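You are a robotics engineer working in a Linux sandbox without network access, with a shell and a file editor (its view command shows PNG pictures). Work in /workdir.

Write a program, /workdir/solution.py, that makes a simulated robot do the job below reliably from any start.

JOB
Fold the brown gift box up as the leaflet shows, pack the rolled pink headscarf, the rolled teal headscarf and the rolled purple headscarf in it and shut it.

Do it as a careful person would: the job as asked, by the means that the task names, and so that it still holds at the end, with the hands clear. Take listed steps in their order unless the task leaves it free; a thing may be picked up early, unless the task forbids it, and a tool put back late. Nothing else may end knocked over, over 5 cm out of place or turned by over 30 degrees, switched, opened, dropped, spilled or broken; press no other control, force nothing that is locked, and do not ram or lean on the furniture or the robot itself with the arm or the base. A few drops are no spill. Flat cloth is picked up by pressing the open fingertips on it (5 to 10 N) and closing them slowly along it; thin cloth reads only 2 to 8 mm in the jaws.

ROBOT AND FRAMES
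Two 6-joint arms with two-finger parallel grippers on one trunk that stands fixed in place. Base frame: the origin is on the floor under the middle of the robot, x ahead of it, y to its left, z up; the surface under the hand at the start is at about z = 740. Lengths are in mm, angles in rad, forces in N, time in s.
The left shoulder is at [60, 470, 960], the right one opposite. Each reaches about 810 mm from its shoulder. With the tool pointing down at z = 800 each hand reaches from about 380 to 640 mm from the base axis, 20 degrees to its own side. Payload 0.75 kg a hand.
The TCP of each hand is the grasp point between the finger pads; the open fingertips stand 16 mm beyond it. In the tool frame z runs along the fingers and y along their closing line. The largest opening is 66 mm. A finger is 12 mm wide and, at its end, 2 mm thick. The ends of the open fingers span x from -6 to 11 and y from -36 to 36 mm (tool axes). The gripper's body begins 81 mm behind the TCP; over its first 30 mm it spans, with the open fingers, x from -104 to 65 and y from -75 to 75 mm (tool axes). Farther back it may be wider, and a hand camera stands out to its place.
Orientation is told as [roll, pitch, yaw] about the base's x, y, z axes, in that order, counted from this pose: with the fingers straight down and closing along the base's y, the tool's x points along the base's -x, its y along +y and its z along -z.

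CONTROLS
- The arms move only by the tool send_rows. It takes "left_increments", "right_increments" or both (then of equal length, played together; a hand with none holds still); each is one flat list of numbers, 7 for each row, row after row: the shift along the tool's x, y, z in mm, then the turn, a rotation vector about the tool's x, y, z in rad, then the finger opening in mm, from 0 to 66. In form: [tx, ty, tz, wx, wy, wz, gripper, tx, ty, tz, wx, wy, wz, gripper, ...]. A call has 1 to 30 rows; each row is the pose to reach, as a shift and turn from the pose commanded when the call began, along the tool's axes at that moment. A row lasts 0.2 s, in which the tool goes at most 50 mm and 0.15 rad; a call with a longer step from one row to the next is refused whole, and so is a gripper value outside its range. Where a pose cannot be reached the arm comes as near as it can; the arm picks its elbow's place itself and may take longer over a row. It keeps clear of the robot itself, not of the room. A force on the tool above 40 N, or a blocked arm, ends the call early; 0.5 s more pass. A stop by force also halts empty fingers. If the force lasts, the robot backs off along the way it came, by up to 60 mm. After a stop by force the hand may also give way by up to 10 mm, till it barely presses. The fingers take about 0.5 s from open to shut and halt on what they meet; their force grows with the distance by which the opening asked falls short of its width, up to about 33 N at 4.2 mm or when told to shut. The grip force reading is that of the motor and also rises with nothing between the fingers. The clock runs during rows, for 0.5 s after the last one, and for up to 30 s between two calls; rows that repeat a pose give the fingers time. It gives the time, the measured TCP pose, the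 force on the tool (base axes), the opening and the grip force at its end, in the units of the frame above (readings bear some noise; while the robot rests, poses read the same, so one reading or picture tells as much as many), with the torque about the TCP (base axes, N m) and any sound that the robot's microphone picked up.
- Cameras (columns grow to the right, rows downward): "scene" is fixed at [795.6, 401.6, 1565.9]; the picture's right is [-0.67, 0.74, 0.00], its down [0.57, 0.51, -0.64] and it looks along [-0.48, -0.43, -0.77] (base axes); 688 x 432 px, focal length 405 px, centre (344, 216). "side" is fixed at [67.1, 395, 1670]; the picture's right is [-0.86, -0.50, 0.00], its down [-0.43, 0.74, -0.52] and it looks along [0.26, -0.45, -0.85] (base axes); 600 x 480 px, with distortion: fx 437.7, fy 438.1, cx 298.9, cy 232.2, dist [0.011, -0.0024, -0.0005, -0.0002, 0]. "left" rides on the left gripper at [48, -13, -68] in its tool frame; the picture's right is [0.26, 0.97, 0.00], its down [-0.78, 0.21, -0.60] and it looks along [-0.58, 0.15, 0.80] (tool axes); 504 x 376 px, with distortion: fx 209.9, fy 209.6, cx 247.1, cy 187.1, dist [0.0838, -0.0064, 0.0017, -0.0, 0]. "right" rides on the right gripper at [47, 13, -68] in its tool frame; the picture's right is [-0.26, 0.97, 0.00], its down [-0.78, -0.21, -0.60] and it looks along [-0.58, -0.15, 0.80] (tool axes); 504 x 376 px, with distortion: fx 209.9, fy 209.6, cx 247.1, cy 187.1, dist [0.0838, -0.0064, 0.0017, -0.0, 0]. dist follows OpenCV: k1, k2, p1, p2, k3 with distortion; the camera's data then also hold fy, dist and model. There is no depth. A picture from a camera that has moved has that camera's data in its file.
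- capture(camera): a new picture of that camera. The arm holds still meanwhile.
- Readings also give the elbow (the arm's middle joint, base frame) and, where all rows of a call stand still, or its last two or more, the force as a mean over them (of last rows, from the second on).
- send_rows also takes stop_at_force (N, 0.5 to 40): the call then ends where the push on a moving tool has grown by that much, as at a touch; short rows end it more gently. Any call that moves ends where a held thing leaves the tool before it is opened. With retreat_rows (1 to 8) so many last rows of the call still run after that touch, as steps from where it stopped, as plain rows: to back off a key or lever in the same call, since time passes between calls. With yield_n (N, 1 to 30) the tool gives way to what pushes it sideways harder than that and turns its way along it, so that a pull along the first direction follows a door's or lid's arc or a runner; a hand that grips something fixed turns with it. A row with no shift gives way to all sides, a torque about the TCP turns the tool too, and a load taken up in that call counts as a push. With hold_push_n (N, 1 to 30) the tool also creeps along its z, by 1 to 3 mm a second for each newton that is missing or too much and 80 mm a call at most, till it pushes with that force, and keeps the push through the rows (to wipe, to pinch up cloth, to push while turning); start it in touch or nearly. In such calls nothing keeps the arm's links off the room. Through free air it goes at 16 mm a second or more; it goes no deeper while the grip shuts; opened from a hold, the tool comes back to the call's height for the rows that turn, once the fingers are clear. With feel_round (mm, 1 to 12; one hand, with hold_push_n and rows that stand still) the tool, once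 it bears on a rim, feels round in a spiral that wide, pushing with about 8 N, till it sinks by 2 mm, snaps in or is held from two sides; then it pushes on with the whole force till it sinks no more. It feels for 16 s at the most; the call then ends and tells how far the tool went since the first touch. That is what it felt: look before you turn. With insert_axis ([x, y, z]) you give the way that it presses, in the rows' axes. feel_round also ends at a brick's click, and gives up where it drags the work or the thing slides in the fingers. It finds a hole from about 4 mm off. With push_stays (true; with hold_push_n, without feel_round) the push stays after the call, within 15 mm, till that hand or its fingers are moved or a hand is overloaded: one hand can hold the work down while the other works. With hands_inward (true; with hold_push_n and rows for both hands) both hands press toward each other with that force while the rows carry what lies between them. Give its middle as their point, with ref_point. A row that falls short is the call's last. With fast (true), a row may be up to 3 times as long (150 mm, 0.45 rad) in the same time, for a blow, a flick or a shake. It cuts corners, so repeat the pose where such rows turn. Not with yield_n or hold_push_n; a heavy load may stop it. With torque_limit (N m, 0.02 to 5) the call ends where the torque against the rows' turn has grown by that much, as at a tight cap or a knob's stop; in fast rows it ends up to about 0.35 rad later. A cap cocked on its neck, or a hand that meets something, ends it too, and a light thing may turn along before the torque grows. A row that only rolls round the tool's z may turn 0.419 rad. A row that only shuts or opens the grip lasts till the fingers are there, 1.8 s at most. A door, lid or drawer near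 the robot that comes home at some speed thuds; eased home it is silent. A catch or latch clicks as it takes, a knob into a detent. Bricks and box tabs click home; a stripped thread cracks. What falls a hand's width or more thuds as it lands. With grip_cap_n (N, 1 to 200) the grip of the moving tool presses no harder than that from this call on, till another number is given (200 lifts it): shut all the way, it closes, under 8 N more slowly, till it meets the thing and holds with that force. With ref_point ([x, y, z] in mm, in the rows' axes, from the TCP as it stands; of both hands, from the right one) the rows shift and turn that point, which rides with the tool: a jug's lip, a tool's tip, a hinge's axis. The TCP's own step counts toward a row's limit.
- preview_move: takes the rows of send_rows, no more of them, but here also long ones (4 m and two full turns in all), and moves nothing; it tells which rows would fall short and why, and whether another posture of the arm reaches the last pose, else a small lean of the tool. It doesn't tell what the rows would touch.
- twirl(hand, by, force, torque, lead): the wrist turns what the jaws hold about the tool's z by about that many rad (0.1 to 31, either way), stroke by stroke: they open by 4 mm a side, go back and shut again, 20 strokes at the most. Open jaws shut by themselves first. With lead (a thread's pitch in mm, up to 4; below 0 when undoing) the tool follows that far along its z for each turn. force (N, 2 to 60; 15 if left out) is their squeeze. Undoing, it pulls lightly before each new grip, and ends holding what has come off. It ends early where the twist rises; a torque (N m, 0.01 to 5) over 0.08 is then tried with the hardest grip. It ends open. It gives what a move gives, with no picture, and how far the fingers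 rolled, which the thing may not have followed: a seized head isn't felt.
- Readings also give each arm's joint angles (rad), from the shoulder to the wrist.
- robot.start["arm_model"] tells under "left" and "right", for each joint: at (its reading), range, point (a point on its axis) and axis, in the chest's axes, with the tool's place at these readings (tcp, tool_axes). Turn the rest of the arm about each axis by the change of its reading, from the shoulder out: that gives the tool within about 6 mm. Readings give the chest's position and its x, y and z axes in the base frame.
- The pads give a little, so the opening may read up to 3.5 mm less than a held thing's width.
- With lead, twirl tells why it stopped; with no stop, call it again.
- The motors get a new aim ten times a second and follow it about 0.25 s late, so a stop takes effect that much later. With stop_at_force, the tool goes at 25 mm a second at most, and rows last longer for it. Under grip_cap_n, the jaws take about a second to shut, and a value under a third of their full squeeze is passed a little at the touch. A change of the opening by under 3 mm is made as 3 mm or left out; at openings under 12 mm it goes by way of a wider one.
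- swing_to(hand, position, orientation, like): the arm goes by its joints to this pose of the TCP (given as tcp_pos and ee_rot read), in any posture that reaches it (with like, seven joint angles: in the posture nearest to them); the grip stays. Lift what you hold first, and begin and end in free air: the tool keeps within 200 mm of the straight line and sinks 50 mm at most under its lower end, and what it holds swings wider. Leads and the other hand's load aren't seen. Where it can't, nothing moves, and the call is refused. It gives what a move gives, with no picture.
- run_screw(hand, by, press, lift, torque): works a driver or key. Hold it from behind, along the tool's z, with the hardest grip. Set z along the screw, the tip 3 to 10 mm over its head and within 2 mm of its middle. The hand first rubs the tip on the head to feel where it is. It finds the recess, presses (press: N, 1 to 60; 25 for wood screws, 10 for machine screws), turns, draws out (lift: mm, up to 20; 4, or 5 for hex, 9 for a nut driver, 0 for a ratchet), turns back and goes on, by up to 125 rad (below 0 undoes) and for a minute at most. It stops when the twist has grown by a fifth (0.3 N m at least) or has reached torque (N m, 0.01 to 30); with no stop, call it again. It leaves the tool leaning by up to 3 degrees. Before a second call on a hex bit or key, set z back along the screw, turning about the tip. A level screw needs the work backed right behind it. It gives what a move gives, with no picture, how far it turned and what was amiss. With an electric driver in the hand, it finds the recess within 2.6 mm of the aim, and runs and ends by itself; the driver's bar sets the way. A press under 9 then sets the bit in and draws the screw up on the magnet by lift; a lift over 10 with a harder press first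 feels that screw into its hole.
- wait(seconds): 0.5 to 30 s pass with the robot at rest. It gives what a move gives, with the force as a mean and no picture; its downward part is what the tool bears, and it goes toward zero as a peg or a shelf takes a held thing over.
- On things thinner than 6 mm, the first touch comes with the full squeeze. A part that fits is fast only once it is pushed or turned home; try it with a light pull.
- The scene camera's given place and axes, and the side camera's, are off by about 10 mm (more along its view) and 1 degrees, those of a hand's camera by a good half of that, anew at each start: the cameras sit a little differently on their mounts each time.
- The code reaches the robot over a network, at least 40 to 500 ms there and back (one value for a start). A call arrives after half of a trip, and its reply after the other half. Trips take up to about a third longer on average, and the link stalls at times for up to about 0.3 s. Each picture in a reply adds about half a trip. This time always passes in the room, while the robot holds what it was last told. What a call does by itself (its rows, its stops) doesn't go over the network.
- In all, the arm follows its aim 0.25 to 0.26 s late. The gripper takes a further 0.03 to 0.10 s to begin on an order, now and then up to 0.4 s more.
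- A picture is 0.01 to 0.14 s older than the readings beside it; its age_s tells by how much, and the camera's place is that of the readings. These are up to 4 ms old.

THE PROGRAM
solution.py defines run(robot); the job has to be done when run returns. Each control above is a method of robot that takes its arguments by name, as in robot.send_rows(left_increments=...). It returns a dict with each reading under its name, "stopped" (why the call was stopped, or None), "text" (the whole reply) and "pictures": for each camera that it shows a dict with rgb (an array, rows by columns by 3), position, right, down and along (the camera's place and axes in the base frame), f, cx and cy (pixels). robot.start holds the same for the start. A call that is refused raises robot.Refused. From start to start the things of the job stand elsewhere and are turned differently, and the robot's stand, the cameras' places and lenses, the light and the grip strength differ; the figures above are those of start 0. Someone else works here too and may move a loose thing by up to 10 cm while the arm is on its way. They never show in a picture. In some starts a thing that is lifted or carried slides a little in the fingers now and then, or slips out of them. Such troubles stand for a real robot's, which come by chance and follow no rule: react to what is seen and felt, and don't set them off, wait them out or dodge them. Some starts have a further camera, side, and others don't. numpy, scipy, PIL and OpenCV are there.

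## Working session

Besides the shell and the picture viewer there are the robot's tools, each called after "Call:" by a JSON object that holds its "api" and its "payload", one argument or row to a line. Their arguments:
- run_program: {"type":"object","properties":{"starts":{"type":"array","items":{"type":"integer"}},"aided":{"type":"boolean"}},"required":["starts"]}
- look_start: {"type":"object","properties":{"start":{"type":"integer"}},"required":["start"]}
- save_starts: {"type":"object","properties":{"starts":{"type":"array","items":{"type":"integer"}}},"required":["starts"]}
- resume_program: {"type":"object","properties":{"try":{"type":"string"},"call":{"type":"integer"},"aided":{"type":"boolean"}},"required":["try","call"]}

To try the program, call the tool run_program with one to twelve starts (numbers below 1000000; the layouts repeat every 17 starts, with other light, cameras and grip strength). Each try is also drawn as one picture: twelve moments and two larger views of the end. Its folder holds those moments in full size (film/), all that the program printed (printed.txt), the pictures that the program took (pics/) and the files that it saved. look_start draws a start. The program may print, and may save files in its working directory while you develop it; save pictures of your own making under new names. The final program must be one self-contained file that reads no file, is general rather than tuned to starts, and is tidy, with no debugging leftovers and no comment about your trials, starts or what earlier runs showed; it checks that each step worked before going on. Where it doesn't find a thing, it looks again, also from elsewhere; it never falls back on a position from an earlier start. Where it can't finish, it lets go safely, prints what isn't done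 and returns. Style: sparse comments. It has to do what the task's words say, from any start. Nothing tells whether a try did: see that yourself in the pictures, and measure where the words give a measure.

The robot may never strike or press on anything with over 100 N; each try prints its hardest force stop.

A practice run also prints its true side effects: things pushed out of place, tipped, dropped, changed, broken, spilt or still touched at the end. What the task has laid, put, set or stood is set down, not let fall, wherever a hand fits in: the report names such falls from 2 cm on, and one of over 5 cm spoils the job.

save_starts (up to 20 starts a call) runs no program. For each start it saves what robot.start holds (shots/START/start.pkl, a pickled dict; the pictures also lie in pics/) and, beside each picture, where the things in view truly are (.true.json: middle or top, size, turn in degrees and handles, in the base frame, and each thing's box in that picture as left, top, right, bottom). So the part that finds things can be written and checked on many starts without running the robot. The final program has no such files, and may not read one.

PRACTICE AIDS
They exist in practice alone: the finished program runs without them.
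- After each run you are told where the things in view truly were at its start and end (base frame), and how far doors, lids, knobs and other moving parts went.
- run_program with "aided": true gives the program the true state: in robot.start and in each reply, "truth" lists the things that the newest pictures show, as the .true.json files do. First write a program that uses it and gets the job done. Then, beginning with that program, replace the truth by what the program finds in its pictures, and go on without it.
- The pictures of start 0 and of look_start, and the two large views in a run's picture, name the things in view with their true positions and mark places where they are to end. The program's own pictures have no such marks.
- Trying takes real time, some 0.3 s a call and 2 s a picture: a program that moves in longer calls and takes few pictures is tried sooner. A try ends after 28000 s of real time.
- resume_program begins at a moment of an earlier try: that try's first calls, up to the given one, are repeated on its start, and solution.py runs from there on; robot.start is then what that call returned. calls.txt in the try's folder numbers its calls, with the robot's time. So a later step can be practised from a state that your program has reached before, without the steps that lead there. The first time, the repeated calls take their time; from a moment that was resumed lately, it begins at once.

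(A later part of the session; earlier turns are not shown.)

Call:
{"api": "run_program", "payload": {
  "starts": [114,83,84,86,87,88,90,92,93,98],
  "aided": false
}}

```text
start 114: the program ran to its end; ended at 2544 s after 1309 calls; force stops 0; side effects: none; picture: runs/076_start114/film.png
truly, at the start (base frame, mm): brown gift box middle [310.0, 6.0, 741.0], turned 4.0 degrees; rolled pink headscarf middle [338.0, 391.0, 752.0], turned 83.0 degrees; brown gift box inside top [310.0, 7.0, 743.0], turned 4.0 degrees; rolled teal headscarf middle [415.0, -241.0, 752.0], turned -125.0 degrees; rolled purple headscarf middle [325.0, -401.0, 752.0], turned 40.0 degrees; brown gift box back wall middle [303.0, 101.0, 741.0], turned to -0.0 degrees (shut 90.0, open 0.0); brown gift box right back ear middle [423.0, 109.0, 741.0], turned to 0.0 degrees (shut 90.0, open 0.0); brown gift box lid middle [297.0, 191.0, 741.0], turned to -0.0 degrees (shut 90.0, open 0.0); brown gift box inner wall middle [320.0, -144.0, 741.0], turned to -0.0 degrees (shut 90.0, open 0.0); brown gift box right side middle [430.0, 14.0, 741.0], turned to 0.0 degrees (shut 90.0, open 0.0); brown gift box right lid wing middle [407.0, 202.0, 741.0], turned to 0.0 degrees (shut 90.0, open 0.0); brown gift box wall top middle [319.0, -117.0, 741.0], turned to -0.0 degrees (shut 90.0, open 0.0); brown gift box front wall middle [317.0, -90.0, 741.0], turned to -0.0 degrees (shut 90.0, open 0.0); brown gift box left back ear middle [183.0, 92.0, 741.0], turned to 0.0 degrees (shut 90.0, open 0.0); brown gift box right front ear middle [437.0, -83.0, 741.0], turned to -0.0 degrees (shut 90.0, open 0.0); brown gift box left lid wing middle [187.0, 187.0, 741.0], turned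 to 0.0 degrees (shut 90.0, open 0.0)
truly, at the end (base frame, mm): brown gift box middle [373.0, -89.0, 741.0], turned -1.0 degrees; rolled pink headscarf middle [320.0, -86.0, 755.0], turned 179.0 degrees; brown gift box inside top [373.0, -87.0, 743.0], turned -1.0 degrees; rolled purple headscarf middle [374.0, -85.0, 755.0], turned 178.0 degrees; brown gift box wall top middle [372.0, -158.0, 790.0], turned to 79.9 degrees (shut 90.0, open 0.0); brown gift box left front ear middle [304.0, -156.0, 766.0], turned to 89.6 degrees (shut 90.0, open 0.0); brown gift box front wall middle [372.0, -161.0, 766.0], turned to 89.5 degrees (shut 90.0, open 0.0); brown gift box inner wall middle [372.0, -154.0, 767.0], turned to 99.1 degrees (shut 90.0, open 0.0); brown gift box lid flap middle [372.0, -149.0, 766.0], turned to 85.6 degrees (shut 90.0, open 0.0); brown gift box right front ear middle [439.0, -159.0, 766.0], turned to 89.6 degrees (shut 90.0, open 0.0); brown gift box lid middle [374.0, -82.0, 788.0], turned to 94.1 degrees (shut 90.0, open 0.0); brown gift box left side middle [277.0, -87.0, 766.0], turned to 89.5 degrees (shut 90.0, open 0.0); brown gift box left lid wing middle [282.0, -82.0, 769.0], turned to 90.0 degrees (shut 90.0, open 0.0); brown gift box right lid wing middle [466.0, -87.0, 769.0], turned to 89.2 degrees (shut 90.0, open 0.0); brown gift box right side middle [470.0, -92.0, 766.0], turned to 89.5 degrees (shut 90.0, open 0.0); brown gift box left back ear middle [305.0, -19.0, 766.0], turned to 89.4 degrees (shut 90.0, open 0.0)
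truly, parts that move: brown gift box back wall turns from 90 (shut) to 0 (open) degrees: -0 at the start, -0.1 to 90.6 on the way, 87.5 at the end; brown gift box right back ear turns from 90 (shut) to 0 (open) degrees: 0 at the start, -17 to 155.8 on the way, 89.4 at the end; brown gift box lid turns from 90 (shut) to 0 (open) degrees: -0 at the start, -0.7 to 94.1 on the way, 94.1 at the end; brown gift box inner wall turns from 90 (shut) to 0 (open) degrees: -0 at the start, -0 to 110.3 on the way, 99.1 at the end; brown gift box right side turns from 90 (shut) to 0 (open) degrees: 0 at the start, 0 to 142.4 on the way, 89.5 at the end; brown gift box right lid wing turns from 90 (shut) to 0 (open) degrees: 0 at the start, 0 to 172 on the way, 89.2 at the end; brown gift box wall top turns from 90 (shut) to 0 (open) degrees: -0 at the start, -0.1 to 97.9 on the way, 79.9 at the end; brown gift box front wall turns from 90 (shut) to 0 (open) degrees: -0 at the start, -0.1 to 92.3 on the way, 89.5 at the end
rolling the front wall in: the box has moved
creasing the flap: the flap stayed flat
The box is folded, packed and shut.

start 83: the program ran to its end; ended at 2117 s after 1039 calls; force stops 0; side effects: none; picture: runs/076_start83/film.png
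truly, at the start (base frame, mm): brown gift box middle [388.0, -32.0, 741.0], turned -6.0 degrees; rolled pink headscarf middle [487.0, 393.0, 752.0], turned -19.0 degrees; brown gift box inside top [388.0, -31.0, 743.0], turned -6.0 degrees; rolled teal headscarf middle [522.0, -273.0, 752.0], turned -21.0 degrees; rolled purple headscarf middle [415.0, -415.0, 752.0], turned -151.0 degrees; brown gift box inner wall middle [373.0, -182.0, 741.0], turned to 0.0 degrees (shut 90.0, open 0.0); brown gift box wall top middle [375.0, -155.0, 741.0], turned to -0.0 degrees (shut 90.0, open 0.0); brown gift box right front ear middle [498.0, -141.0, 741.0], turned to -0.0 degrees (shut 90.0, open 0.0); brown gift box front wall middle [378.0, -128.0, 741.0], turned to -0.0 degrees (shut 90.0, open 0.0); brown gift box left back ear middle [277.0, 74.0, 741.0], turned to 0.0 degrees (shut 90.0, open 0.0); brown gift box left lid wing middle [297.0, 167.0, 741.0], turned to 0.0 degrees (shut 90.0, open 0.0); brown gift box left side middle [268.0, -20.0, 741.0], turned to 0.0 degrees (shut 90.0, open 0.0); brown gift box back wall middle [397.0, 63.0, 741.0], turned to -0.0 degrees (shut 90.0, open 0.0); brown gift box left front ear middle [258.0, -117.0, 741.0], turned to -0.0 degrees (shut 90.0, open 0.0); brown gift box lid middle [406.0, 153.0, 741.0], turned to 0.0 degrees (shut 90.0, open 0.0); brown gift box right side middle [508.0, -44.0, 741.0], turned to 0.0 degrees (shut 90.0, open 0.0)
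truly, at the end (base frame, mm): brown gift box middle [399.0, -72.0, 741.0], turned -5.0 degrees; rolled pink headscarf middle [347.0, -65.0, 755.0], turned 173.0 degrees; brown gift box inside top [400.0, -70.0, 743.0], turned -5.0 degrees; rolled teal headscarf middle [454.0, -73.0, 755.0], turned 174.0 degrees; rolled purple headscarf middle [401.0, -67.0, 755.0], turned 174.0 degrees; brown gift box wall top middle [394.0, -140.0, 790.0], turned to 80.4 degrees (shut 90.0, open 0.0); brown gift box left front ear middle [327.0, -135.0, 766.0], turned to 89.6 degrees (shut 90.0, open 0.0); brown gift box front wall middle [394.0, -143.0, 766.0], turned to 89.5 degrees (shut 90.0, open 0.0); brown gift box inner wall middle [394.0, -136.0, 767.0], turned to 98.7 degrees (shut 90.0, open 0.0); brown gift box lid flap middle [395.0, -132.0, 763.0], turned to 84.4 degrees (shut 90.0, open 0.0); brown gift box right front ear middle [461.0, -145.0, 766.0], turned to 89.6 degrees (shut 90.0, open 0.0); brown gift box left side middle [303.0, -64.0, 766.0], turned to 89.8 degrees (shut 90.0, open 0.0); brown gift box left lid wing middle [308.0, -60.0, 768.0], turned to 90.9 degrees (shut 90.0, open 0.0); brown gift box lid middle [400.0, -65.0, 786.0], turned to 95.3 degrees (shut 90.0, open 0.0); brown gift box right side middle [496.0, -79.0, 766.0], turned to 89.8 degrees (shut 90.0, open 0.0); brown gift box right lid wing middle [492.0, -74.0, 768.0], turned to 89.5 degrees (shut 90.0, open 0.0)
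truly, parts that move: brown gift box inner wall turns from 90 (shut) to 0 (open) degrees: 0 at the start, -1 to 110.7 on the way, 98.7 at the end; brown gift box wall top turns from 90 (shut) to 0 (open) degrees: -0 at the start, -0.1 to 99 on the way, 80.4 at the end; brown gift box right front ear turns from 90 (shut) to 0 (open) degrees: -0 at the start, -14.5 to 153 on the way, 89.6 at the end; brown gift box front wall turns from 90 (shut) to 0 (open) degrees: -0 at the start, -0.2 to 92.2 on the way, 89.5 at the end; brown gift box left back ear turns from 90 (shut) to 0 (open) degrees: 0 at the start, -30.6 to 157.3 on the way, 89.4 at the end; brown gift box left lid wing turns from 90 (shut) to 0 (open) degrees: 0 at the start, 0 to 172 on the way, 90.9 at the end; brown gift box left side turns from 90 (shut) to 0 (open) degrees: 0 at the start, 0 to 147.9 on the way, 89.8 at the end; brown gift box back wall turns from 90 (shut) to 0 (open) degrees: -0 at the start, -0.1 to 90.6 on the way, 87.5 at the end
The box is folded, packed and shut.

start 84: the program ran to its end; ended at 2238 s after 1156 calls; force stops 0; side effects: none; picture: runs/076_start84/film.png
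truly, at the start (base frame, mm): brown gift box middle [422.0, -76.0, 741.0], turned -13.0 degrees; rolled pink headscarf middle [343.0, 285.0, 752.0], turned 63.0 degrees; brown gift box inside top [423.0, -74.0, 743.0], turned -13.0 degrees; rolled teal headscarf middle [344.0, -321.0, 752.0], turned 107.0 degrees; rolled purple headscarf middle [413.0, -450.0, 752.0], turned -77.0 degrees; brown gift box left back ear middle [326.0, 43.0, 741.0], turned to 0.0 degrees (shut 90.0, open 0.0); brown gift box left side middle [305.0, -50.0, 741.0], turned to 0.0 degrees (shut 90.0, open 0.0); brown gift box back wall middle [443.0, 18.0, 741.0], turned to -0.0 degrees (shut 90.0, open 0.0); brown gift box left lid wing middle [356.0, 133.0, 741.0], turned to 0.0 degrees (shut 90.0, open 0.0); brown gift box inner wall middle [390.0, -222.0, 741.0], turned to -0.0 degrees (shut 90.0, open 0.0); brown gift box lid middle [463.0, 106.0, 741.0], turned to -0.0 degrees (shut 90.0, open 0.0); brown gift box wall top middle [396.0, -196.0, 741.0], turned to -0.0 degrees (shut 90.0, open 0.0); brown gift box right front ear middle [519.0, -197.0, 741.0], turned to -0.0 degrees (shut 90.0, open 0.0); brown gift box left front ear middle [284.0, -145.0, 741.0], turned to -0.0 degrees (shut 90.0, open 0.0); brown gift box front wall middle [402.0, -169.0, 741.0], turned to -0.0 degrees (shut 90.0, open 0.0); brown gift box right back ear middle [561.0, -9.0, 741.0], turned to 0.0 degrees (shut 90.0, open 0.0)
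truly, at the end (base frame, mm): brown gift box middle [399.0, -61.0, 741.0], turned 0.0 degrees; rolled pink headscarf middle [344.0, -58.0, 755.0], turned 179.0 degrees; brown gift box inside top [399.0, -59.0, 743.0], turned 0.0 degrees; rolled purple headscarf middle [397.0, -58.0, 755.0], turned -1.0 degrees; brown gift box wall top middle [398.0, -129.0, 790.0], turned to 79.5 degrees (shut 90.0, open 0.0); brown gift box left front ear middle [331.0, -129.0, 766.0], turned to 89.6 degrees (shut 90.0, open 0.0); brown gift box front wall middle [398.0, -133.0, 766.0], turned to 89.5 degrees (shut 90.0, open 0.0); brown gift box inner wall middle [398.0, -126.0, 767.0], turned to 99.5 degrees (shut 90.0, open 0.0); brown gift box lid flap middle [398.0, -121.0, 771.0], turned to 87.4 degrees (shut 90.0, open 0.0); brown gift box right front ear middle [466.0, -129.0, 766.0], turned to 89.6 degrees (shut 90.0, open 0.0); brown gift box left lid wing middle [307.0, -57.0, 772.0], turned to 90.0 degrees (shut 90.0, open 0.0); brown gift box left side middle [302.0, -61.0, 766.0], turned to 89.1 degrees (shut 90.0, open 0.0); brown gift box lid middle [399.0, -54.0, 790.0], turned to 92.2 degrees (shut 90.0, open 0.0); brown gift box right lid wing middle [491.0, -57.0, 772.0], turned to 88.7 degrees (shut 90.0, open 0.0); brown gift box right side middle [495.0, -61.0, 766.0], turned to 89.1 degrees (shut 90.0, open 0.0); brown gift box left back ear middle [329.0, 8.0, 766.0], turned to 89.4 degrees (shut 90.0, open 0.0)
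truly, parts that move: brown gift box left back ear turns from 90 (shut) to 0 (open) degrees: 0 at the start, -28.2 to 153.1 on the way, 89.4 at the end; brown gift box left side turns from 90 (shut) to 0 (open) degrees: 0 at the start, 0 to 147.3 on the way, 89.1 at the end; brown gift box back wall turns from 90 (shut) to 0 (open) degrees: -0 at the start, -0.1 to 90.6 on the way, 87.3 at the end; brown gift box left lid wing turns from 90 (shut) to 0 (open) degrees: 0 at the start, 0 to 172 on the way, 90 at the end; brown gift box inner wall turns from 90 (shut) to 0 (open) degrees: -0 at the start, -1.3 to 109.6 on the way, 99.5 at the end; brown gift box lid turns from 90 (shut) to 0 (open) degrees: -0 at the start, -0.5 to 92.2 on the way, 92.2 at the end; brown gift box wall top turns from 90 (shut) to 0 (open) degrees: -0 at the start, -0.1 to 98.6 on the way, 79.5 at the end; brown gift box right front ear turns from 90 (shut) to 0 (open) degrees: -0 at the start, -14.4 to 157.4 on the way, 89.6 at the end
creasing the wall top: the top stayed flat
creasing the wall top: the top stayed flat
rolling the front wall in: the box isn't as it should be
packing the pink headscarf: the headscarf is not in the fingers
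The box is folded, packed and shut.

start 86: the program ran to its end; ended at 2401 s after 1177 calls; force stops 0; side effects: none; picture: runs/076_start86/film.png
truly, at the start (base frame, mm): brown gift box middle [429.0, -18.0, 741.0], turned 26.0 degrees; rolled pink headscarf middle [577.0, 264.0, 752.0], turned -117.0 degrees; brown gift box inside top [429.0, -17.0, 743.0], turned 26.0 degrees; rolled teal headscarf middle [471.0, -277.0, 752.0], turned -117.0 degrees; rolled purple headscarf middle [470.0, -380.0, 752.0], turned -72.0 degrees; brown gift box back wall middle [388.0, 68.0, 741.0], turned to -0.0 degrees (shut 90.0, open 0.0); brown gift box left back ear middle [280.0, 15.0, 741.0], turned to 0.0 degrees (shut 90.0, open 0.0); brown gift box lid middle [348.0, 150.0, 741.0], turned to -0.0 degrees (shut 90.0, open 0.0); brown gift box left lid wing middle [248.0, 104.0, 741.0], turned to 0.0 degrees (shut 90.0, open 0.0); brown gift box left side middle [321.0, -71.0, 741.0], turned to 0.0 degrees (shut 90.0, open 0.0); brown gift box right back ear middle [496.0, 120.0, 741.0], turned to 0.0 degrees (shut 90.0, open 0.0); brown gift box right lid wing middle [446.0, 200.0, 741.0], turned to 0.0 degrees (shut 90.0, open 0.0); brown gift box lid flap middle [311.0, 227.0, 741.0], turned to 0.0 degrees (shut 90.0, open 0.0); brown gift box left front ear middle [364.0, -158.0, 741.0], turned to -0.0 degrees (shut 90.0, open 0.0); brown gift box right side middle [538.0, 35.0, 741.0], turned to 0.0 degrees (shut 90.0, open 0.0); brown gift box front wall middle [471.0, -104.0, 741.0], turned to -0.0 degrees (shut 90.0, open 0.0)
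truly, at the end (base frame, mm): brown gift box middle [396.0, -78.0, 741.0], turned -4.0 degrees; rolled pink headscarf middle [343.0, -71.0, 755.0], turned -5.0 degrees; brown gift box inside top [396.0, -77.0, 743.0], turned -4.0 degrees; rolled teal headscarf middle [453.0, -77.0, 755.0], turned -5.0 degrees; rolled purple headscarf middle [397.0, -78.0, 755.0], turned -7.0 degrees; brown gift box wall top middle [390.0, -147.0, 790.0], turned to 79.6 degrees (shut 90.0, open 0.0); brown gift box front wall middle [390.0, -150.0, 766.0], turned to 89.5 degrees (shut 90.0, open 0.0); brown gift box inner wall middle [391.0, -143.0, 767.0], turned to 99.4 degrees (shut 90.0, open 0.0); brown gift box lid flap middle [391.0, -138.0, 765.0], turned to 85.1 degrees (shut 90.0, open 0.0); brown gift box right front ear middle [458.0, -151.0, 766.0], turned to 89.6 degrees (shut 90.0, open 0.0); brown gift box left side middle [299.0, -71.0, 766.0], turned to 89.6 degrees (shut 90.0, open 0.0); brown gift box left lid wing middle [304.0, -67.0, 769.0], turned to 90.4 degrees (shut 90.0, open 0.0); brown gift box lid middle [396.0, -71.0, 787.0], turned to 94.6 degrees (shut 90.0, open 0.0); brown gift box right lid wing middle [488.0, -80.0, 769.0], turned to 88.8 degrees (shut 90.0, open 0.0); brown gift box right side middle [492.0, -85.0, 766.0], turned to 89.6 degrees (shut 90.0, open 0.0); brown gift box left back ear middle [331.0, -5.0, 766.0], turned to 89.4 degrees (shut 90.0, open 0.0)
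truly, parts that move: brown gift box back wall turns from 90 (shut) to 0 (open) degrees: -0 at the start, -0.1 to 90.5 on the way, 87.5 at the end; brown gift box left back ear turns from 90 (shut) to 0 (open) degrees: 0 at the start, -34 to 154.6 on the way, 89.4 at the end; brown gift box lid turns from 90 (shut) to 0 (open) degrees: -0 at the start, -0.1 to 94.6 on the way, 94.6 at the end; brown gift box left lid wing turns from 90 (shut) to 0 (open) degrees: 0 at the start, 0 to 172 on the way, 90.4 at the end; brown gift box left side turns from 90 (shut) to 0 (open) degrees: 0 at the start, 0 to 147.9 on the way, 89.6 at the end; brown gift box right back ear turns from 90 (shut) to 0 (open) degrees: 0 at the start, -12.1 to 153.5 on the way, 89.4 at the end; brown gift box right lid wing turns from 90 (shut) to 0 (open) degrees: 0 at the start, 0 to 172 on the way, 88.8 at the end; brown gift box lid flap turns from 90 (shut) to 0 (open) degrees: 0 at the start, 0 to 109.7 on the way, 85.1 at the end
creasing the wall top: the top stayed flat
creasing the wall top: the top stayed flat
folding in the near wing: the wing- stayed flat
folding in the near wing: the wing- stayed flat
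creasing the flap: the flap stayed flat
The box is folded, packed and shut.

start 87: the program ran to its end; ended at 1946 s after 1008 calls; force stops 0; side effects: none; picture: runs/076_start87/film.png
truly, at the start (base frame, mm): brown gift box middle [368.0, -38.0, 741.0], turned 21.0 degrees; rolled pink headscarf middle [448.0, 391.0, 752.0], turned 31.0 degrees; brown gift box inside top [367.0, -37.0, 743.0], turned 21.0 degrees; rolled teal headscarf middle [455.0, -275.0, 752.0], turned -55.0 degrees; rolled purple headscarf middle [302.0, -424.0, 752.0], turned 71.0 degrees; brown gift box back wall middle [333.0, 51.0, 741.0], turned to -0.0 degrees (shut 90.0, open 0.0); brown gift box lid middle [300.0, 136.0, 741.0], turned to -0.0 degrees (shut 90.0, open 0.0); brown gift box right back ear middle [445.0, 94.0, 741.0], turned to 0.0 degrees (shut 90.0, open 0.0); brown gift box right lid wing middle [402.0, 178.0, 741.0], turned to 0.0 degrees (shut 90.0, open 0.0); brown gift box right side middle [480.0, 6.0, 741.0], turned to 0.0 degrees (shut 90.0, open 0.0); brown gift box left back ear middle [221.0, 7.0, 741.0], turned to 0.0 degrees (shut 90.0, open 0.0); brown gift box left lid wing middle [196.0, 98.0, 741.0], turned to 0.0 degrees (shut 90.0, open 0.0); brown gift box lid flap middle [269.0, 216.0, 741.0], turned to 0.0 degrees (shut 90.0, open 0.0); brown gift box left side middle [255.0, -82.0, 741.0], turned to 0.0 degrees (shut 90.0, open 0.0); brown gift box front wall middle [402.0, -127.0, 741.0], turned to -0.0 degrees (shut 90.0, open 0.0); brown gift box right front ear middle [515.0, -85.0, 741.0], turned to -0.0 degrees (shut 90.0, open 0.0)
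truly, at the end (base frame, mm): brown gift box middle [390.0, -63.0, 741.0], turned -2.0 degrees; rolled pink headscarf middle [337.0, -59.0, 755.0], turned 177.0 degrees; brown gift box inside top [390.0, -62.0, 743.0], turned -2.0 degrees; rolled teal headscarf middle [444.0, -62.0, 755.0], turned 177.0 degrees; rolled purple headscarf middle [390.0, -59.0, 755.0], turned -3.0 degrees; brown gift box wall top middle [388.0, -132.0, 790.0], turned to 80.7 degrees (shut 90.0, open 0.0); brown gift box left front ear middle [320.0, -129.0, 766.0], turned to 89.6 degrees (shut 90.0, open 0.0); brown gift box front wall middle [387.0, -135.0, 766.0], turned to 89.5 degrees (shut 90.0, open 0.0); brown gift box inner wall middle [388.0, -128.0, 767.0], turned to 98.6 degrees (shut 90.0, open 0.0); brown gift box lid flap middle [388.0, -124.0, 763.0], turned to 84.1 degrees (shut 90.0, open 0.0); brown gift box right front ear middle [455.0, -134.0, 766.0], turned to 89.6 degrees (shut 90.0, open 0.0); brown gift box left side middle [294.0, -60.0, 766.0], turned to 89.8 degrees (shut 90.0, open 0.0); brown gift box left lid wing middle [298.0, -55.0, 768.0], turned to 90.2 degrees (shut 90.0, open 0.0); brown gift box lid middle [390.0, -56.0, 786.0], turned to 95.3 degrees (shut 90.0, open 0.0); brown gift box right side middle [487.0, -67.0, 766.0], turned to 89.8 degrees (shut 90.0, open 0.0); brown gift box right lid wing middle [483.0, -62.0, 768.0], turned to 88.2 degrees (shut 90.0, open 0.0)
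truly, parts that move: brown gift box back wall turns from 90 (shut) to 0 (open) degrees: -0 at the start, -0.1 to 90.6 on the way, 87.5 at the end; brown gift box lid turns from 90 (shut) to 0 (open) degrees: -0 at the start, -2.6 to 95.3 on the way, 95.3 at the end; brown gift box right back ear turns from 90 (shut) to 0 (open) degrees: 0 at the start, -11.1 to 155.4 on the way, 89.4 at the end; brown gift box right lid wing turns from 90 (shut) to 0 (open) degrees: 0 at the start, 0 to 172 on the way, 88.2 at the end; brown gift box right side turns from 90 (shut) to 0 (open) degrees: 0 at the start, 0 to 140.1 on the way, 89.8 at the end; brown gift box left back ear turns from 90 (shut) to 0 (open) degrees: 0 at the start, -27.9 to 153.3 on the way, 89.4 at the end; brown gift box left lid wing turns from 90 (shut) to 0 (open) degrees: 0 at the start, 0 to 172 on the way, 90.2 at the end; brown gift box lid flap turns from 90 (shut) to 0 (open) degrees: 0 at the start, 0 to 112.9 on the way, 84.1 at the end
raising the back wall: the headscarf is not in the fingers
The box is folded, packed and shut.

start 88: the program ran to its end; ended at 2041 s after 1084 calls; force stops 0; side effects: none; picture: runs/076_start88/film.png
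truly, at the start (base frame, mm): brown gift box middle [420.0, -2.0, 741.0], turned -22.0 degrees; rolled pink headscarf middle [492.0, 395.0, 752.0], turned -177.0 degrees; brown gift box inside top [421.0, 0.0, 743.0], turned -22.0 degrees; rolled teal headscarf middle [320.0, -252.0, 752.0], turned -74.0 degrees; rolled purple headscarf middle [427.0, -358.0, 752.0], turned -20.0 degrees; brown gift box left back ear middle [345.0, 132.0, 741.0], turned to 0.0 degrees (shut 90.0, open 0.0); brown gift box left side middle [309.0, 44.0, 741.0], turned to 0.0 degrees (shut 90.0, open 0.0); brown gift box inner wall middle [363.0, -140.0, 741.0], turned to -0.0 degrees (shut 90.0, open 0.0); brown gift box wall top middle [374.0, -116.0, 741.0], turned to -0.0 degrees (shut 90.0, open 0.0); brown gift box left lid wing middle [391.0, 215.0, 741.0], turned to 0.0 degrees (shut 90.0, open 0.0); brown gift box back wall middle [457.0, 87.0, 741.0], turned to -0.0 degrees (shut 90.0, open 0.0); brown gift box front wall middle [384.0, -90.0, 741.0], turned to -0.0 degrees (shut 90.0, open 0.0); brown gift box right front ear middle [495.0, -138.0, 741.0], turned to -0.0 degrees (shut 90.0, open 0.0); brown gift box lid middle [491.0, 171.0, 741.0], turned to -0.0 degrees (shut 90.0, open 0.0); brown gift box left front ear middle [272.0, -46.0, 741.0], turned to -0.0 degrees (shut 90.0, open 0.0); brown gift box lid flap middle [524.0, 250.0, 741.0], turned to 0.0 degrees (shut 90.0, open 0.0)
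truly, at the end (base frame, mm): brown gift box middle [380.0, -67.0, 741.0], turned -3.0 degrees; rolled pink headscarf middle [328.0, -68.0, 755.0], turned -3.0 degrees; brown gift box inside top [380.0, -66.0, 743.0], turned -3.0 degrees; rolled teal headscarf middle [435.0, -69.0, 755.0], turned 178.0 degrees; rolled purple headscarf middle [385.0, -67.0, 755.0], turned 175.0 degrees; brown gift box wall top middle [376.0, -136.0, 790.0], turned to 80.7 degrees (shut 90.0, open 0.0); brown gift box left front ear middle [309.0, -133.0, 766.0], turned to 89.6 degrees (shut 90.0, open 0.0); brown gift box front wall middle [376.0, -139.0, 766.0], turned to 89.5 degrees (shut 90.0, open 0.0); brown gift box inner wall middle [377.0, -132.0, 767.0], turned to 98.6 degrees (shut 90.0, open 0.0); brown gift box lid flap middle [377.0, -128.0, 763.0], turned to 84.1 degrees (shut 90.0, open 0.0); brown gift box right front ear middle [444.0, -139.0, 766.0], turned to 89.6 degrees (shut 90.0, open 0.0); brown gift box left side middle [283.0, -63.0, 766.0], turned to 89.8 degrees (shut 90.0, open 0.0); brown gift box lid middle [380.0, -60.0, 786.0], turned to 95.3 degrees (shut 90.0, open 0.0); brown gift box left lid wing middle [288.0, -58.0, 768.0], turned to 90.5 degrees (shut 90.0, open 0.0); brown gift box right side middle [476.0, -72.0, 766.0], turned to 89.8 degrees (shut 90.0, open 0.0); brown gift box right lid wing middle [472.0, -67.0, 768.0], turned to 89.0 degrees (shut 90.0, open 0.0)
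truly, parts that move: brown gift box left back ear turns from 90 (shut) to 0 (open) degrees: 0 at the start, -34 to 152.8 on the way, 89.4 at the end; brown gift box left side turns from 90 (shut) to 0 (open) degrees: 0 at the start, 0 to 148.4 on the way, 89.8 at the end; brown gift box inner wall turns from 90 (shut) to 0 (open) degrees: -0 at the start, -1.1 to 110.2 on the way, 98.6 at the end; brown gift box wall top turns from 90 (shut) to 0 (open) degrees: -0 at the start, -0.1 to 99 on the way, 80.7 at the end; brown gift box left lid wing turns from 90 (shut) to 0 (open) degrees: 0 at the start, 0 to 172 on the way, 90.5 at the end; brown gift box back wall turns from 90 (shut) to 0 (open) degrees: -0 at the start, -0.1 to 90.6 on the way, 87.5 at the end; brown gift box front wall turns from 90 (shut) to 0 (open) degrees: -0 at the start, -0 to 92.3 on the way, 89.5 at the end; brown gift box right front ear turns from 90 (shut) to 0 (open) degrees: -0 at the start, -12 to 155.5 on the way, 89.6 at the end
creasing the wall top: the top stayed flat
The box is folded, packed and shut.

start 90: the program ran to its end; ended at 2258 s after 1097 calls; force stops 0; side effects: none; picture: runs/076_start90/film.png
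truly, at the start (base frame, mm): brown gift box middle [417.0, 102.0, 741.0], turned -23.0 degrees; rolled pink headscarf middle [274.0, 485.0, 752.0], turned -68.0 degrees; brown gift box inside top [418.0, 104.0, 743.0], turned -23.0 degrees; rolled teal headscarf middle [419.0, -175.0, 752.0], turned -46.0 degrees; rolled purple headscarf middle [298.0, -226.0, 752.0], turned -46.0 degrees; brown gift box lid flap middle [523.0, 353.0, 741.0], turned to 0.0 degrees (shut 90.0, open 0.0); brown gift box lid middle [490.0, 274.0, 741.0], turned to 0.0 degrees (shut 90.0, open 0.0); brown gift box inner wall middle [359.0, -36.0, 741.0], turned to 0.0 degrees (shut 90.0, open 0.0); brown gift box left lid wing middle [389.0, 320.0, 741.0], turned to 0.0 degrees (shut 90.0, open 0.0); brown gift box wall top middle [369.0, -11.0, 741.0], turned to -0.0 degrees (shut 90.0, open 0.0); brown gift box front wall middle [380.0, 14.0, 741.0], turned to -0.0 degrees (shut 90.0, open 0.0); brown gift box right lid wing middle [592.0, 234.0, 741.0], turned to 0.0 degrees (shut 90.0, open 0.0); brown gift box back wall middle [455.0, 191.0, 741.0], turned to -0.0 degrees (shut 90.0, open 0.0); brown gift box left front ear middle [268.0, 59.0, 741.0], turned to -0.0 degrees (shut 90.0, open 0.0); brown gift box right front ear middle [490.0, -34.0, 741.0], turned to -0.0 degrees (shut 90.0, open 0.0); brown gift box left back ear middle [343.0, 237.0, 741.0], turned to 0.0 degrees (shut 90.0, open 0.0)
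truly, at the end (base frame, mm): brown gift box middle [379.0, -83.0, 741.0], turned -3.0 degrees; rolled pink headscarf middle [325.0, -76.0, 755.0], turned -4.0 degrees; brown gift box inside top [379.0, -82.0, 743.0], turned -3.0 degrees; rolled teal headscarf middle [435.0, -83.0, 755.0], turned -4.0 degrees; rolled purple headscarf middle [381.0, -80.0, 755.0], turned -3.0 degrees; brown gift box wall top middle [376.0, -152.0, 790.0], turned to 81.1 degrees (shut 90.0, open 0.0); brown gift box left front ear middle [309.0, -148.0, 766.0], turned to 89.6 degrees (shut 90.0, open 0.0); brown gift box front wall middle [376.0, -155.0, 766.0], turned to 89.5 degrees (shut 90.0, open 0.0); brown gift box inner wall middle [376.0, -148.0, 767.0], turned to 98.3 degrees (shut 90.0, open 0.0); brown gift box lid flap middle [376.0, -143.0, 763.0], turned to 84.0 degrees (shut 90.0, open 0.0); brown gift box right front ear middle [443.0, -155.0, 766.0], turned to 89.6 degrees (shut 90.0, open 0.0); brown gift box left side middle [283.0, -79.0, 766.0], turned to 89.8 degrees (shut 90.0, open 0.0); brown gift box left lid wing middle [288.0, -74.0, 768.0], turned to 90.3 degrees (shut 90.0, open 0.0); brown gift box lid middle [380.0, -76.0, 786.0], turned to 95.3 degrees (shut 90.0, open 0.0); brown gift box right side middle [476.0, -88.0, 766.0], turned to 89.8 degrees (shut 90.0, open 0.0); brown gift box right lid wing middle [471.0, -83.0, 768.0], turned to 90.2 degrees (shut 90.0, open 0.0)
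truly, parts that move: brown gift box lid flap turns from 90 (shut) to 0 (open) degrees: 0 at the start, 0 to 108.6 on the way, 84 at the end; brown gift box lid turns from 90 (shut) to 0 (open) degrees: 0 at the start, -3.5 to 95.3 on the way, 95.3 at the end; brown gift box inner wall turns from 90 (shut) to 0 (open) degrees: 0 at the start, 0 to 110.4 on the way, 98.3 at the end; brown gift box left lid wing turns from 90 (shut) to 0 (open) degrees: 0 at the start, 0 to 172 on the way, 90.3 at the end; brown gift box wall top turns from 90 (shut) to 0 (open) degrees: -0 at the start, -0.1 to 98.9 on the way, 81.1 at the end; brown gift box front wall turns from 90 (shut) to 0 (open) degrees: -0 at the start, -0.2 to 91.6 on the way, 89.5 at the end; brown gift box right lid wing turns from 90 (shut) to 0 (open) degrees: 0 at the start, 0 to 172 on the way, 90.2 at the end; brown gift box back wall turns from 90 (shut) to 0 (open) degrees: -0 at the start, -0.1 to 90.7 on the way, 87.5 at the end
raising the far side: the headscarf is not in the fingers
The box is folded, packed and shut.

start 92: the program ran to its end; ended at 1989 s after 1080 calls; force stops 0; side effects: none; picture: runs/076_start92/film.png
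truly, at the start (base frame, mm): brown gift box middle [351.0, 27.0, 741.0], turned -31.0 degrees; rolled pink headscarf middle [354.0, 343.0, 752.0], turned -96.0 degrees; brown gift box inside top [352.0, 28.0, 743.0], turned -31.0 degrees; rolled teal headscarf middle [464.0, -186.0, 752.0], turned 139.0 degrees; rolled purple headscarf middle [253.0, -278.0, 752.0], turned 71.0 degrees; brown gift box back wall middle [401.0, 109.0, 741.0], turned to -0.0 degrees (shut 90.0, open 0.0); brown gift box left back ear middle [297.0, 171.0, 741.0], turned to 0.0 degrees (shut 90.0, open 0.0); brown gift box right front ear middle [404.0, -119.0, 741.0], turned to -0.0 degrees (shut 90.0, open 0.0); brown gift box left side middle [248.0, 89.0, 741.0], turned to 0.0 degrees (shut 90.0, open 0.0); brown gift box inner wall middle [274.0, -102.0, 741.0], turned to -0.0 degrees (shut 90.0, open 0.0); brown gift box lid middle [447.0, 186.0, 741.0], turned to -0.0 degrees (shut 90.0, open 0.0); brown gift box wall top middle [288.0, -79.0, 741.0], turned to -0.0 degrees (shut 90.0, open 0.0); brown gift box left lid wing middle [355.0, 246.0, 741.0], turned to 0.0 degrees (shut 90.0, open 0.0); brown gift box front wall middle [302.0, -55.0, 741.0], turned to -0.0 degrees (shut 90.0, open 0.0); brown gift box left front ear middle [198.0, 6.0, 741.0], turned to -0.0 degrees (shut 90.0, open 0.0); brown gift box right back ear middle [504.0, 46.0, 741.0], turned to 0.0 degrees (shut 90.0, open 0.0)
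truly, at the end (base frame, mm): brown gift box middle [382.0, -77.0, 741.0], turned -3.0 degrees; rolled pink headscarf middle [330.0, -73.0, 755.0], turned -3.0 degrees; brown gift box inside top [382.0, -75.0, 743.0], turned -3.0 degrees; rolled teal headscarf middle [435.0, -74.0, 755.0], turned -4.0 degrees; brown gift box wall top middle [378.0, -145.0, 790.0], turned to 80.4 degrees (shut 90.0, open 0.0); brown gift box left front ear middle [311.0, -142.0, 766.0], turned to 89.6 degrees (shut 90.0, open 0.0); brown gift box front wall middle [378.0, -149.0, 766.0], turned to 89.5 degrees (shut 90.0, open 0.0); brown gift box inner wall middle [378.0, -141.0, 767.0], turned to 98.6 degrees (shut 90.0, open 0.0); brown gift box lid flap middle [378.0, -137.0, 763.0], turned to 84.4 degrees (shut 90.0, open 0.0); brown gift box left side middle [285.0, -72.0, 766.0], turned to 89.7 degrees (shut 90.0, open 0.0); brown gift box lid middle [382.0, -70.0, 786.0], turned to 95.3 degrees (shut 90.0, open 0.0); brown gift box left lid wing middle [290.0, -67.0, 768.0], turned to 90.9 degrees (shut 90.0, open 0.0); brown gift box right side middle [478.0, -82.0, 766.0], turned to 89.7 degrees (shut 90.0, open 0.0); brown gift box right lid wing middle [474.0, -77.0, 768.0], turned to 89.2 degrees (shut 90.0, open 0.0); brown gift box left back ear middle [316.0, -5.0, 766.0], turned to 89.4 degrees (shut 90.0, open 0.0); brown gift box back wall middle [385.0, -4.0, 766.0], turned to 87.5 degrees (shut 90.0, open 0.0)
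truly, parts that move: brown gift box back wall turns from 90 (shut) to 0 (open) degrees: -0 at the start, -0.1 to 90.6 on the way, 87.5 at the end; brown gift box left back ear turns from 90 (shut) to 0 (open) degrees: 0 at the start, -31.7 to 156.8 on the way, 89.4 at the end; brown gift box right front ear turns from 90 (shut) to 0 (open) degrees: -0 at the start, -23.3 to 155.6 on the way, 89.6 at the end; brown gift box left side turns from 90 (shut) to 0 (open) degrees: 0 at the start, 0 to 148.1 on the way, 89.7 at the end; brown gift box inner wall turns from 90 (shut) to 0 (open) degrees: -0 at the start, -1 to 110 on the way, 98.6 at the end; brown gift box lid turns from 90 (shut) to 0 (open) degrees: -0 at the start, -1.1 to 95.3 on the way, 95.3 at the end; brown gift box wall top turns from 90 (shut) to 0 (open) degrees: -0 at the start, -0.1 to 98 on the way, 80.4 at the end; brown gift box left lid wing turns from 90 (shut) to 0 (open) degrees: 0 at the start, 0 to 170.8 on the way, 90.9 at the end
shutting the lid: the lid doesn't come over
The box is folded, packed and shut.

start 93: the program ran to its end; ended at 2095 s after 1056 calls; force stops 0; side effects: none; picture: runs/076_start93/film.png
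truly, at the start (base frame, mm): brown gift box middle [288.0, -111.0, 741.0], turned -29.0 degrees; rolled pink headscarf middle [334.0, 419.0, 752.0], turned 166.0 degrees; brown gift box inside top [289.0, -109.0, 743.0], turned -29.0 degrees; rolled teal headscarf middle [235.0, -334.0, 752.0], turned 39.0 degrees; rolled purple headscarf middle [270.0, -491.0, 752.0], turned 50.0 degrees; brown gift box back wall middle [335.0, -27.0, 741.0], turned to -0.0 degrees (shut 90.0, open 0.0); brown gift box left back ear middle [230.0, 31.0, 741.0], turned to 0.0 degrees (shut 90.0, open 0.0); brown gift box left lid wing middle [285.0, 108.0, 741.0], turned to 0.0 degrees (shut 90.0, open 0.0); brown gift box lid middle [379.0, 52.0, 741.0], turned to -0.0 degrees (shut 90.0, open 0.0); brown gift box right front ear middle [346.0, -254.0, 741.0], turned to -0.0 degrees (shut 90.0, open 0.0); brown gift box left side middle [183.0, -52.0, 741.0], turned to 0.0 degrees (shut 90.0, open 0.0); brown gift box inner wall middle [215.0, -242.0, 741.0], turned to -0.0 degrees (shut 90.0, open 0.0); brown gift box lid flap middle [421.0, 127.0, 741.0], turned to 0.0 degrees (shut 90.0, open 0.0); brown gift box wall top middle [228.0, -218.0, 741.0], turned to -0.0 degrees (shut 90.0, open 0.0); brown gift box front wall middle [242.0, -194.0, 741.0], turned to -0.0 degrees (shut 90.0, open 0.0); brown gift box right back ear middle [440.0, -86.0, 741.0], turned to 0.0 degrees (shut 90.0, open 0.0)
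truly, at the end (base frame, mm): brown gift box middle [388.0, -73.0, 741.0], turned -2.0 degrees; rolled pink headscarf middle [335.0, -63.0, 755.0], turned -2.0 degrees; brown gift box inside top [388.0, -71.0, 743.0], turned -2.0 degrees; rolled teal headscarf middle [446.0, -68.0, 755.0], turned -175.0 degrees; brown gift box wall top middle [386.0, -141.0, 790.0], turned to 79.7 degrees (shut 90.0, open 0.0); brown gift box front wall middle [386.0, -144.0, 766.0], turned to 89.5 degrees (shut 90.0, open 0.0); brown gift box inner wall middle [386.0, -137.0, 767.0], turned to 99.4 degrees (shut 90.0, open 0.0); brown gift box lid flap middle [386.0, -133.0, 763.0], turned to 84.3 degrees (shut 90.0, open 0.0); brown gift box right front ear middle [453.0, -143.0, 766.0], turned to 89.6 degrees (shut 90.0, open 0.0); brown gift box left side middle [292.0, -69.0, 766.0], turned to 89.7 degrees (shut 90.0, open 0.0); brown gift box left lid wing middle [297.0, -65.0, 768.0], turned to 91.0 degrees (shut 90.0, open 0.0); brown gift box lid middle [389.0, -66.0, 786.0], turned to 95.3 degrees (shut 90.0, open 0.0); brown gift box right side middle [485.0, -76.0, 766.0], turned to 89.7 degrees (shut 90.0, open 0.0); brown gift box right lid wing middle [481.0, -71.0, 768.0], turned to 89.0 degrees (shut 90.0, open 0.0); brown gift box left back ear middle [321.0, -2.0, 766.0], turned to 89.4 degrees (shut 90.0, open 0.0); brown gift box back wall middle [391.0, 0.0, 766.0], turned to 87.5 degrees (shut 90.0, open 0.0)
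truly, parts that move: brown gift box back wall turns from 90 (shut) to 0 (open) degrees: -0 at the start, -0.1 to 90.5 on the way, 87.5 at the end; brown gift box left back ear turns from 90 (shut) to 0 (open) degrees: 0 at the start, -23.5 to 151.4 on the way, 89.4 at the end; brown gift box left lid wing turns from 90 (shut) to 0 (open) degrees: 0 at the start, 0 to 172 on the way, 91 at the end; brown gift box lid turns from 90 (shut) to 0 (open) degrees: -0 at the start, -1.3 to 95.3 on the way, 95.3 at the end; brown gift box right front ear turns from 90 (shut) to 0 (open) degrees: -0 at the start, -25.7 to 158.7 on the way, 89.6 at the end; brown gift box left side turns from 90 (shut) to 0 (open) degrees: 0 at the start, 0 to 144.8 on the way, 89.7 at the end; brown gift box inner wall turns from 90 (shut) to 0 (open) degrees: -0 at the start, -1 to 109.5 on the way, 99.4 at the end; brown gift box lid flap turns from 90 (shut) to 0 (open) degrees: 0 at the start, -0.1 to 110.7 on the way, 84.3 at the end
creasing the flap: the flap stayed flat
The box is folded, packed and shut.

start 98: the program ran to its end; ended at 2226 s after 1060 calls; force stops 0; side effects: none; picture: runs/076_start98/film.png
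truly, at the start (base frame, mm): brown gift box middle [267.0, -99.0, 741.0], turned -49.0 degrees; rolled pink headscarf middle [332.0, 211.0, 752.0], turned -49.0 degrees; brown gift box inside top [268.0, -98.0, 743.0], turned -49.0 degrees; rolled teal headscarf middle [485.0, -411.0, 752.0], turned 170.0 degrees; rolled purple headscarf middle [355.0, -387.0, 752.0], turned -119.0 degrees; brown gift box back wall middle [339.0, -37.0, 741.0], turned to -0.0 degrees (shut 90.0, open 0.0); brown gift box lid middle [408.0, 22.0, 741.0], turned to 0.0 degrees (shut 90.0, open 0.0); brown gift box left lid wing middle [339.0, 108.0, 741.0], turned to 0.0 degrees (shut 90.0, open 0.0); brown gift box left back ear middle [260.0, 54.0, 741.0], turned to 0.0 degrees (shut 90.0, open 0.0); brown gift box lid flap middle [473.0, 78.0, 741.0], turned to 0.0 degrees (shut 90.0, open 0.0); brown gift box right lid wing middle [482.0, -60.0, 741.0], turned to 0.0 degrees (shut 90.0, open 0.0); brown gift box right back ear middle [417.0, -129.0, 741.0], turned to 0.0 degrees (shut 90.0, open 0.0); brown gift box left side middle [188.0, -7.0, 741.0], turned to 0.0 degrees (shut 90.0, open 0.0); brown gift box right side middle [345.0, -191.0, 741.0], turned to 0.0 degrees (shut 90.0, open 0.0); brown gift box front wall middle [194.0, -161.0, 741.0], turned to -0.0 degrees (shut 90.0, open 0.0); brown gift box right front ear middle [271.0, -254.0, 741.0], turned to -0.0 degrees (shut 90.0, open 0.0)
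truly, at the end (base frame, mm): brown gift box middle [397.0, -70.0, 741.0], turned 3.0 degrees; rolled pink headscarf middle [341.0, -67.0, 755.0], turned -179.0 degrees; brown gift box inside top [397.0, -68.0, 743.0], turned 3.0 degrees; rolled teal headscarf middle [451.0, -68.0, 755.0], turned 2.0 degrees; rolled purple headscarf middle [397.0, -63.0, 755.0], turned 2.0 degrees; brown gift box wall top middle [400.0, -138.0, 790.0], turned to 79.8 degrees (shut 90.0, open 0.0); brown gift box front wall middle [400.0, -142.0, 766.0], turned to 89.5 degrees (shut 90.0, open 0.0); brown gift box inner wall middle [400.0, -135.0, 767.0], turned to 99.2 degrees (shut 90.0, open 0.0); brown gift box lid flap middle [400.0, -130.0, 763.0], turned to 84.4 degrees (shut 90.0, open 0.0); brown gift box right front ear middle [467.0, -135.0, 766.0], turned to 89.6 degrees (shut 90.0, open 0.0); brown gift box left side middle [301.0, -74.0, 766.0], turned to 89.7 degrees (shut 90.0, open 0.0); brown gift box left lid wing middle [305.0, -69.0, 768.0], turned to 90.9 degrees (shut 90.0, open 0.0); brown gift box lid middle [397.0, -63.0, 786.0], turned to 95.3 degrees (shut 90.0, open 0.0); brown gift box right side middle [494.0, -66.0, 766.0], turned to 89.7 degrees (shut 90.0, open 0.0); brown gift box right lid wing middle [489.0, -61.0, 768.0], turned to 89.9 degrees (shut 90.0, open 0.0); brown gift box left back ear middle [325.0, -5.0, 766.0], turned to 89.4 degrees (shut 90.0, open 0.0)
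truly, parts that move: brown gift box back wall turns from 90 (shut) to 0 (open) degrees: -0 at the start, -0.1 to 90.6 on the way, 87.5 at the end; brown gift box lid turns from 90 (shut) to 0 (open) degrees: 0 at the start, -1.1 to 95.3 on the way, 95.3 at the end; brown gift box left lid wing turns from 90 (shut) to 0 (open) degrees: 0 at the start, 0 to 172 on the way, 90.9 at the end; brown gift box left back ear turns from 90 (shut) to 0 (open) degrees: 0 at the start, -27.9 to 155.5 on the way, 89.4 at the end; brown gift box lid flap turns from 90 (shut) to 0 (open) degrees: 0 at the start, 0 to 109.9 on the way, 84.4 at the end; brown gift box right lid wing turns from 90 (shut) to 0 (open) degrees: 0 at the start, 0 to 172 on the way, 89.9 at the end; brown gift box right back ear turns from 90 (shut) to 0 (open) degrees: 0 at the start, -28.4 to 154.9 on the way, 89.4 at the end; brown gift box left side turns from 90 (shut) to 0 (open) degrees: 0 at the start, 0 to 147 on the way, 89.7 at the end
creasing the wall top: the top stayed flat
folding in the near wing: the wing- stayed flat
The box is folded, packed and shut.
```

```bash
cd /workdir; cmp solution.py backup/final_076.py && echo same; ls runs/076_start114 runs/076_start114/film; for s in 114 83 84 86 87 88 90 92 93 98; do echo "== $s"; cat runs/076_start$s/printed.txt; done
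```

```text
same
runs/076_start114:
calls.txt
film
film.png
pics
printed.txt
solution.py

runs/076_start114/film:
00_0s.png
01_52s.png
02_122s.png
03_212s.png
04_344s.png
05_547s.png
06_853s.png
07_1058s.png
08_1307s.png
09_1607s.png
10_2089s.png
11_2544s.png
== 114
rolling the front wall in: the box has moved
creasing the flap: the flap stayed flat
The box is folded, packed and shut.
== 83
The box is folded, packed and shut.
== 84
creasing the wall top: the top stayed flat
creasing the wall top: the top stayed flat
rolling the front wall in: the box isn't as it should be
packing the pink headscarf: the headscarf is not in the fingers
The box is folded, packed and shut.
== 86
creasing the wall top: the top stayed flat
creasing the wall top: the top stayed flat
folding in the near wing: the wing- stayed flat
folding in the near wing: the wing- stayed flat
creasing the flap: the flap stayed flat
The box is folded, packed and shut.
== 87
raising the back wall: the headscarf is not in the fingers
The box is folded, packed and shut.
== 88
creasing the wall top: the top stayed flat
The box is folded, packed and shut.
== 90
raising the far side: the headscarf is not in the fingers
The box is folded, packed and shut.
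== 92
shutting the lid: the lid doesn't come over
The box is folded, packed and shut.
== 93
creasing the flap: the flap stayed flat
The box is folded, packed and shut.
== 98
creasing the wall top: the top stayed flat
folding in the near wing: the wing- stayed flat
The box is folded, packed and shut.
```

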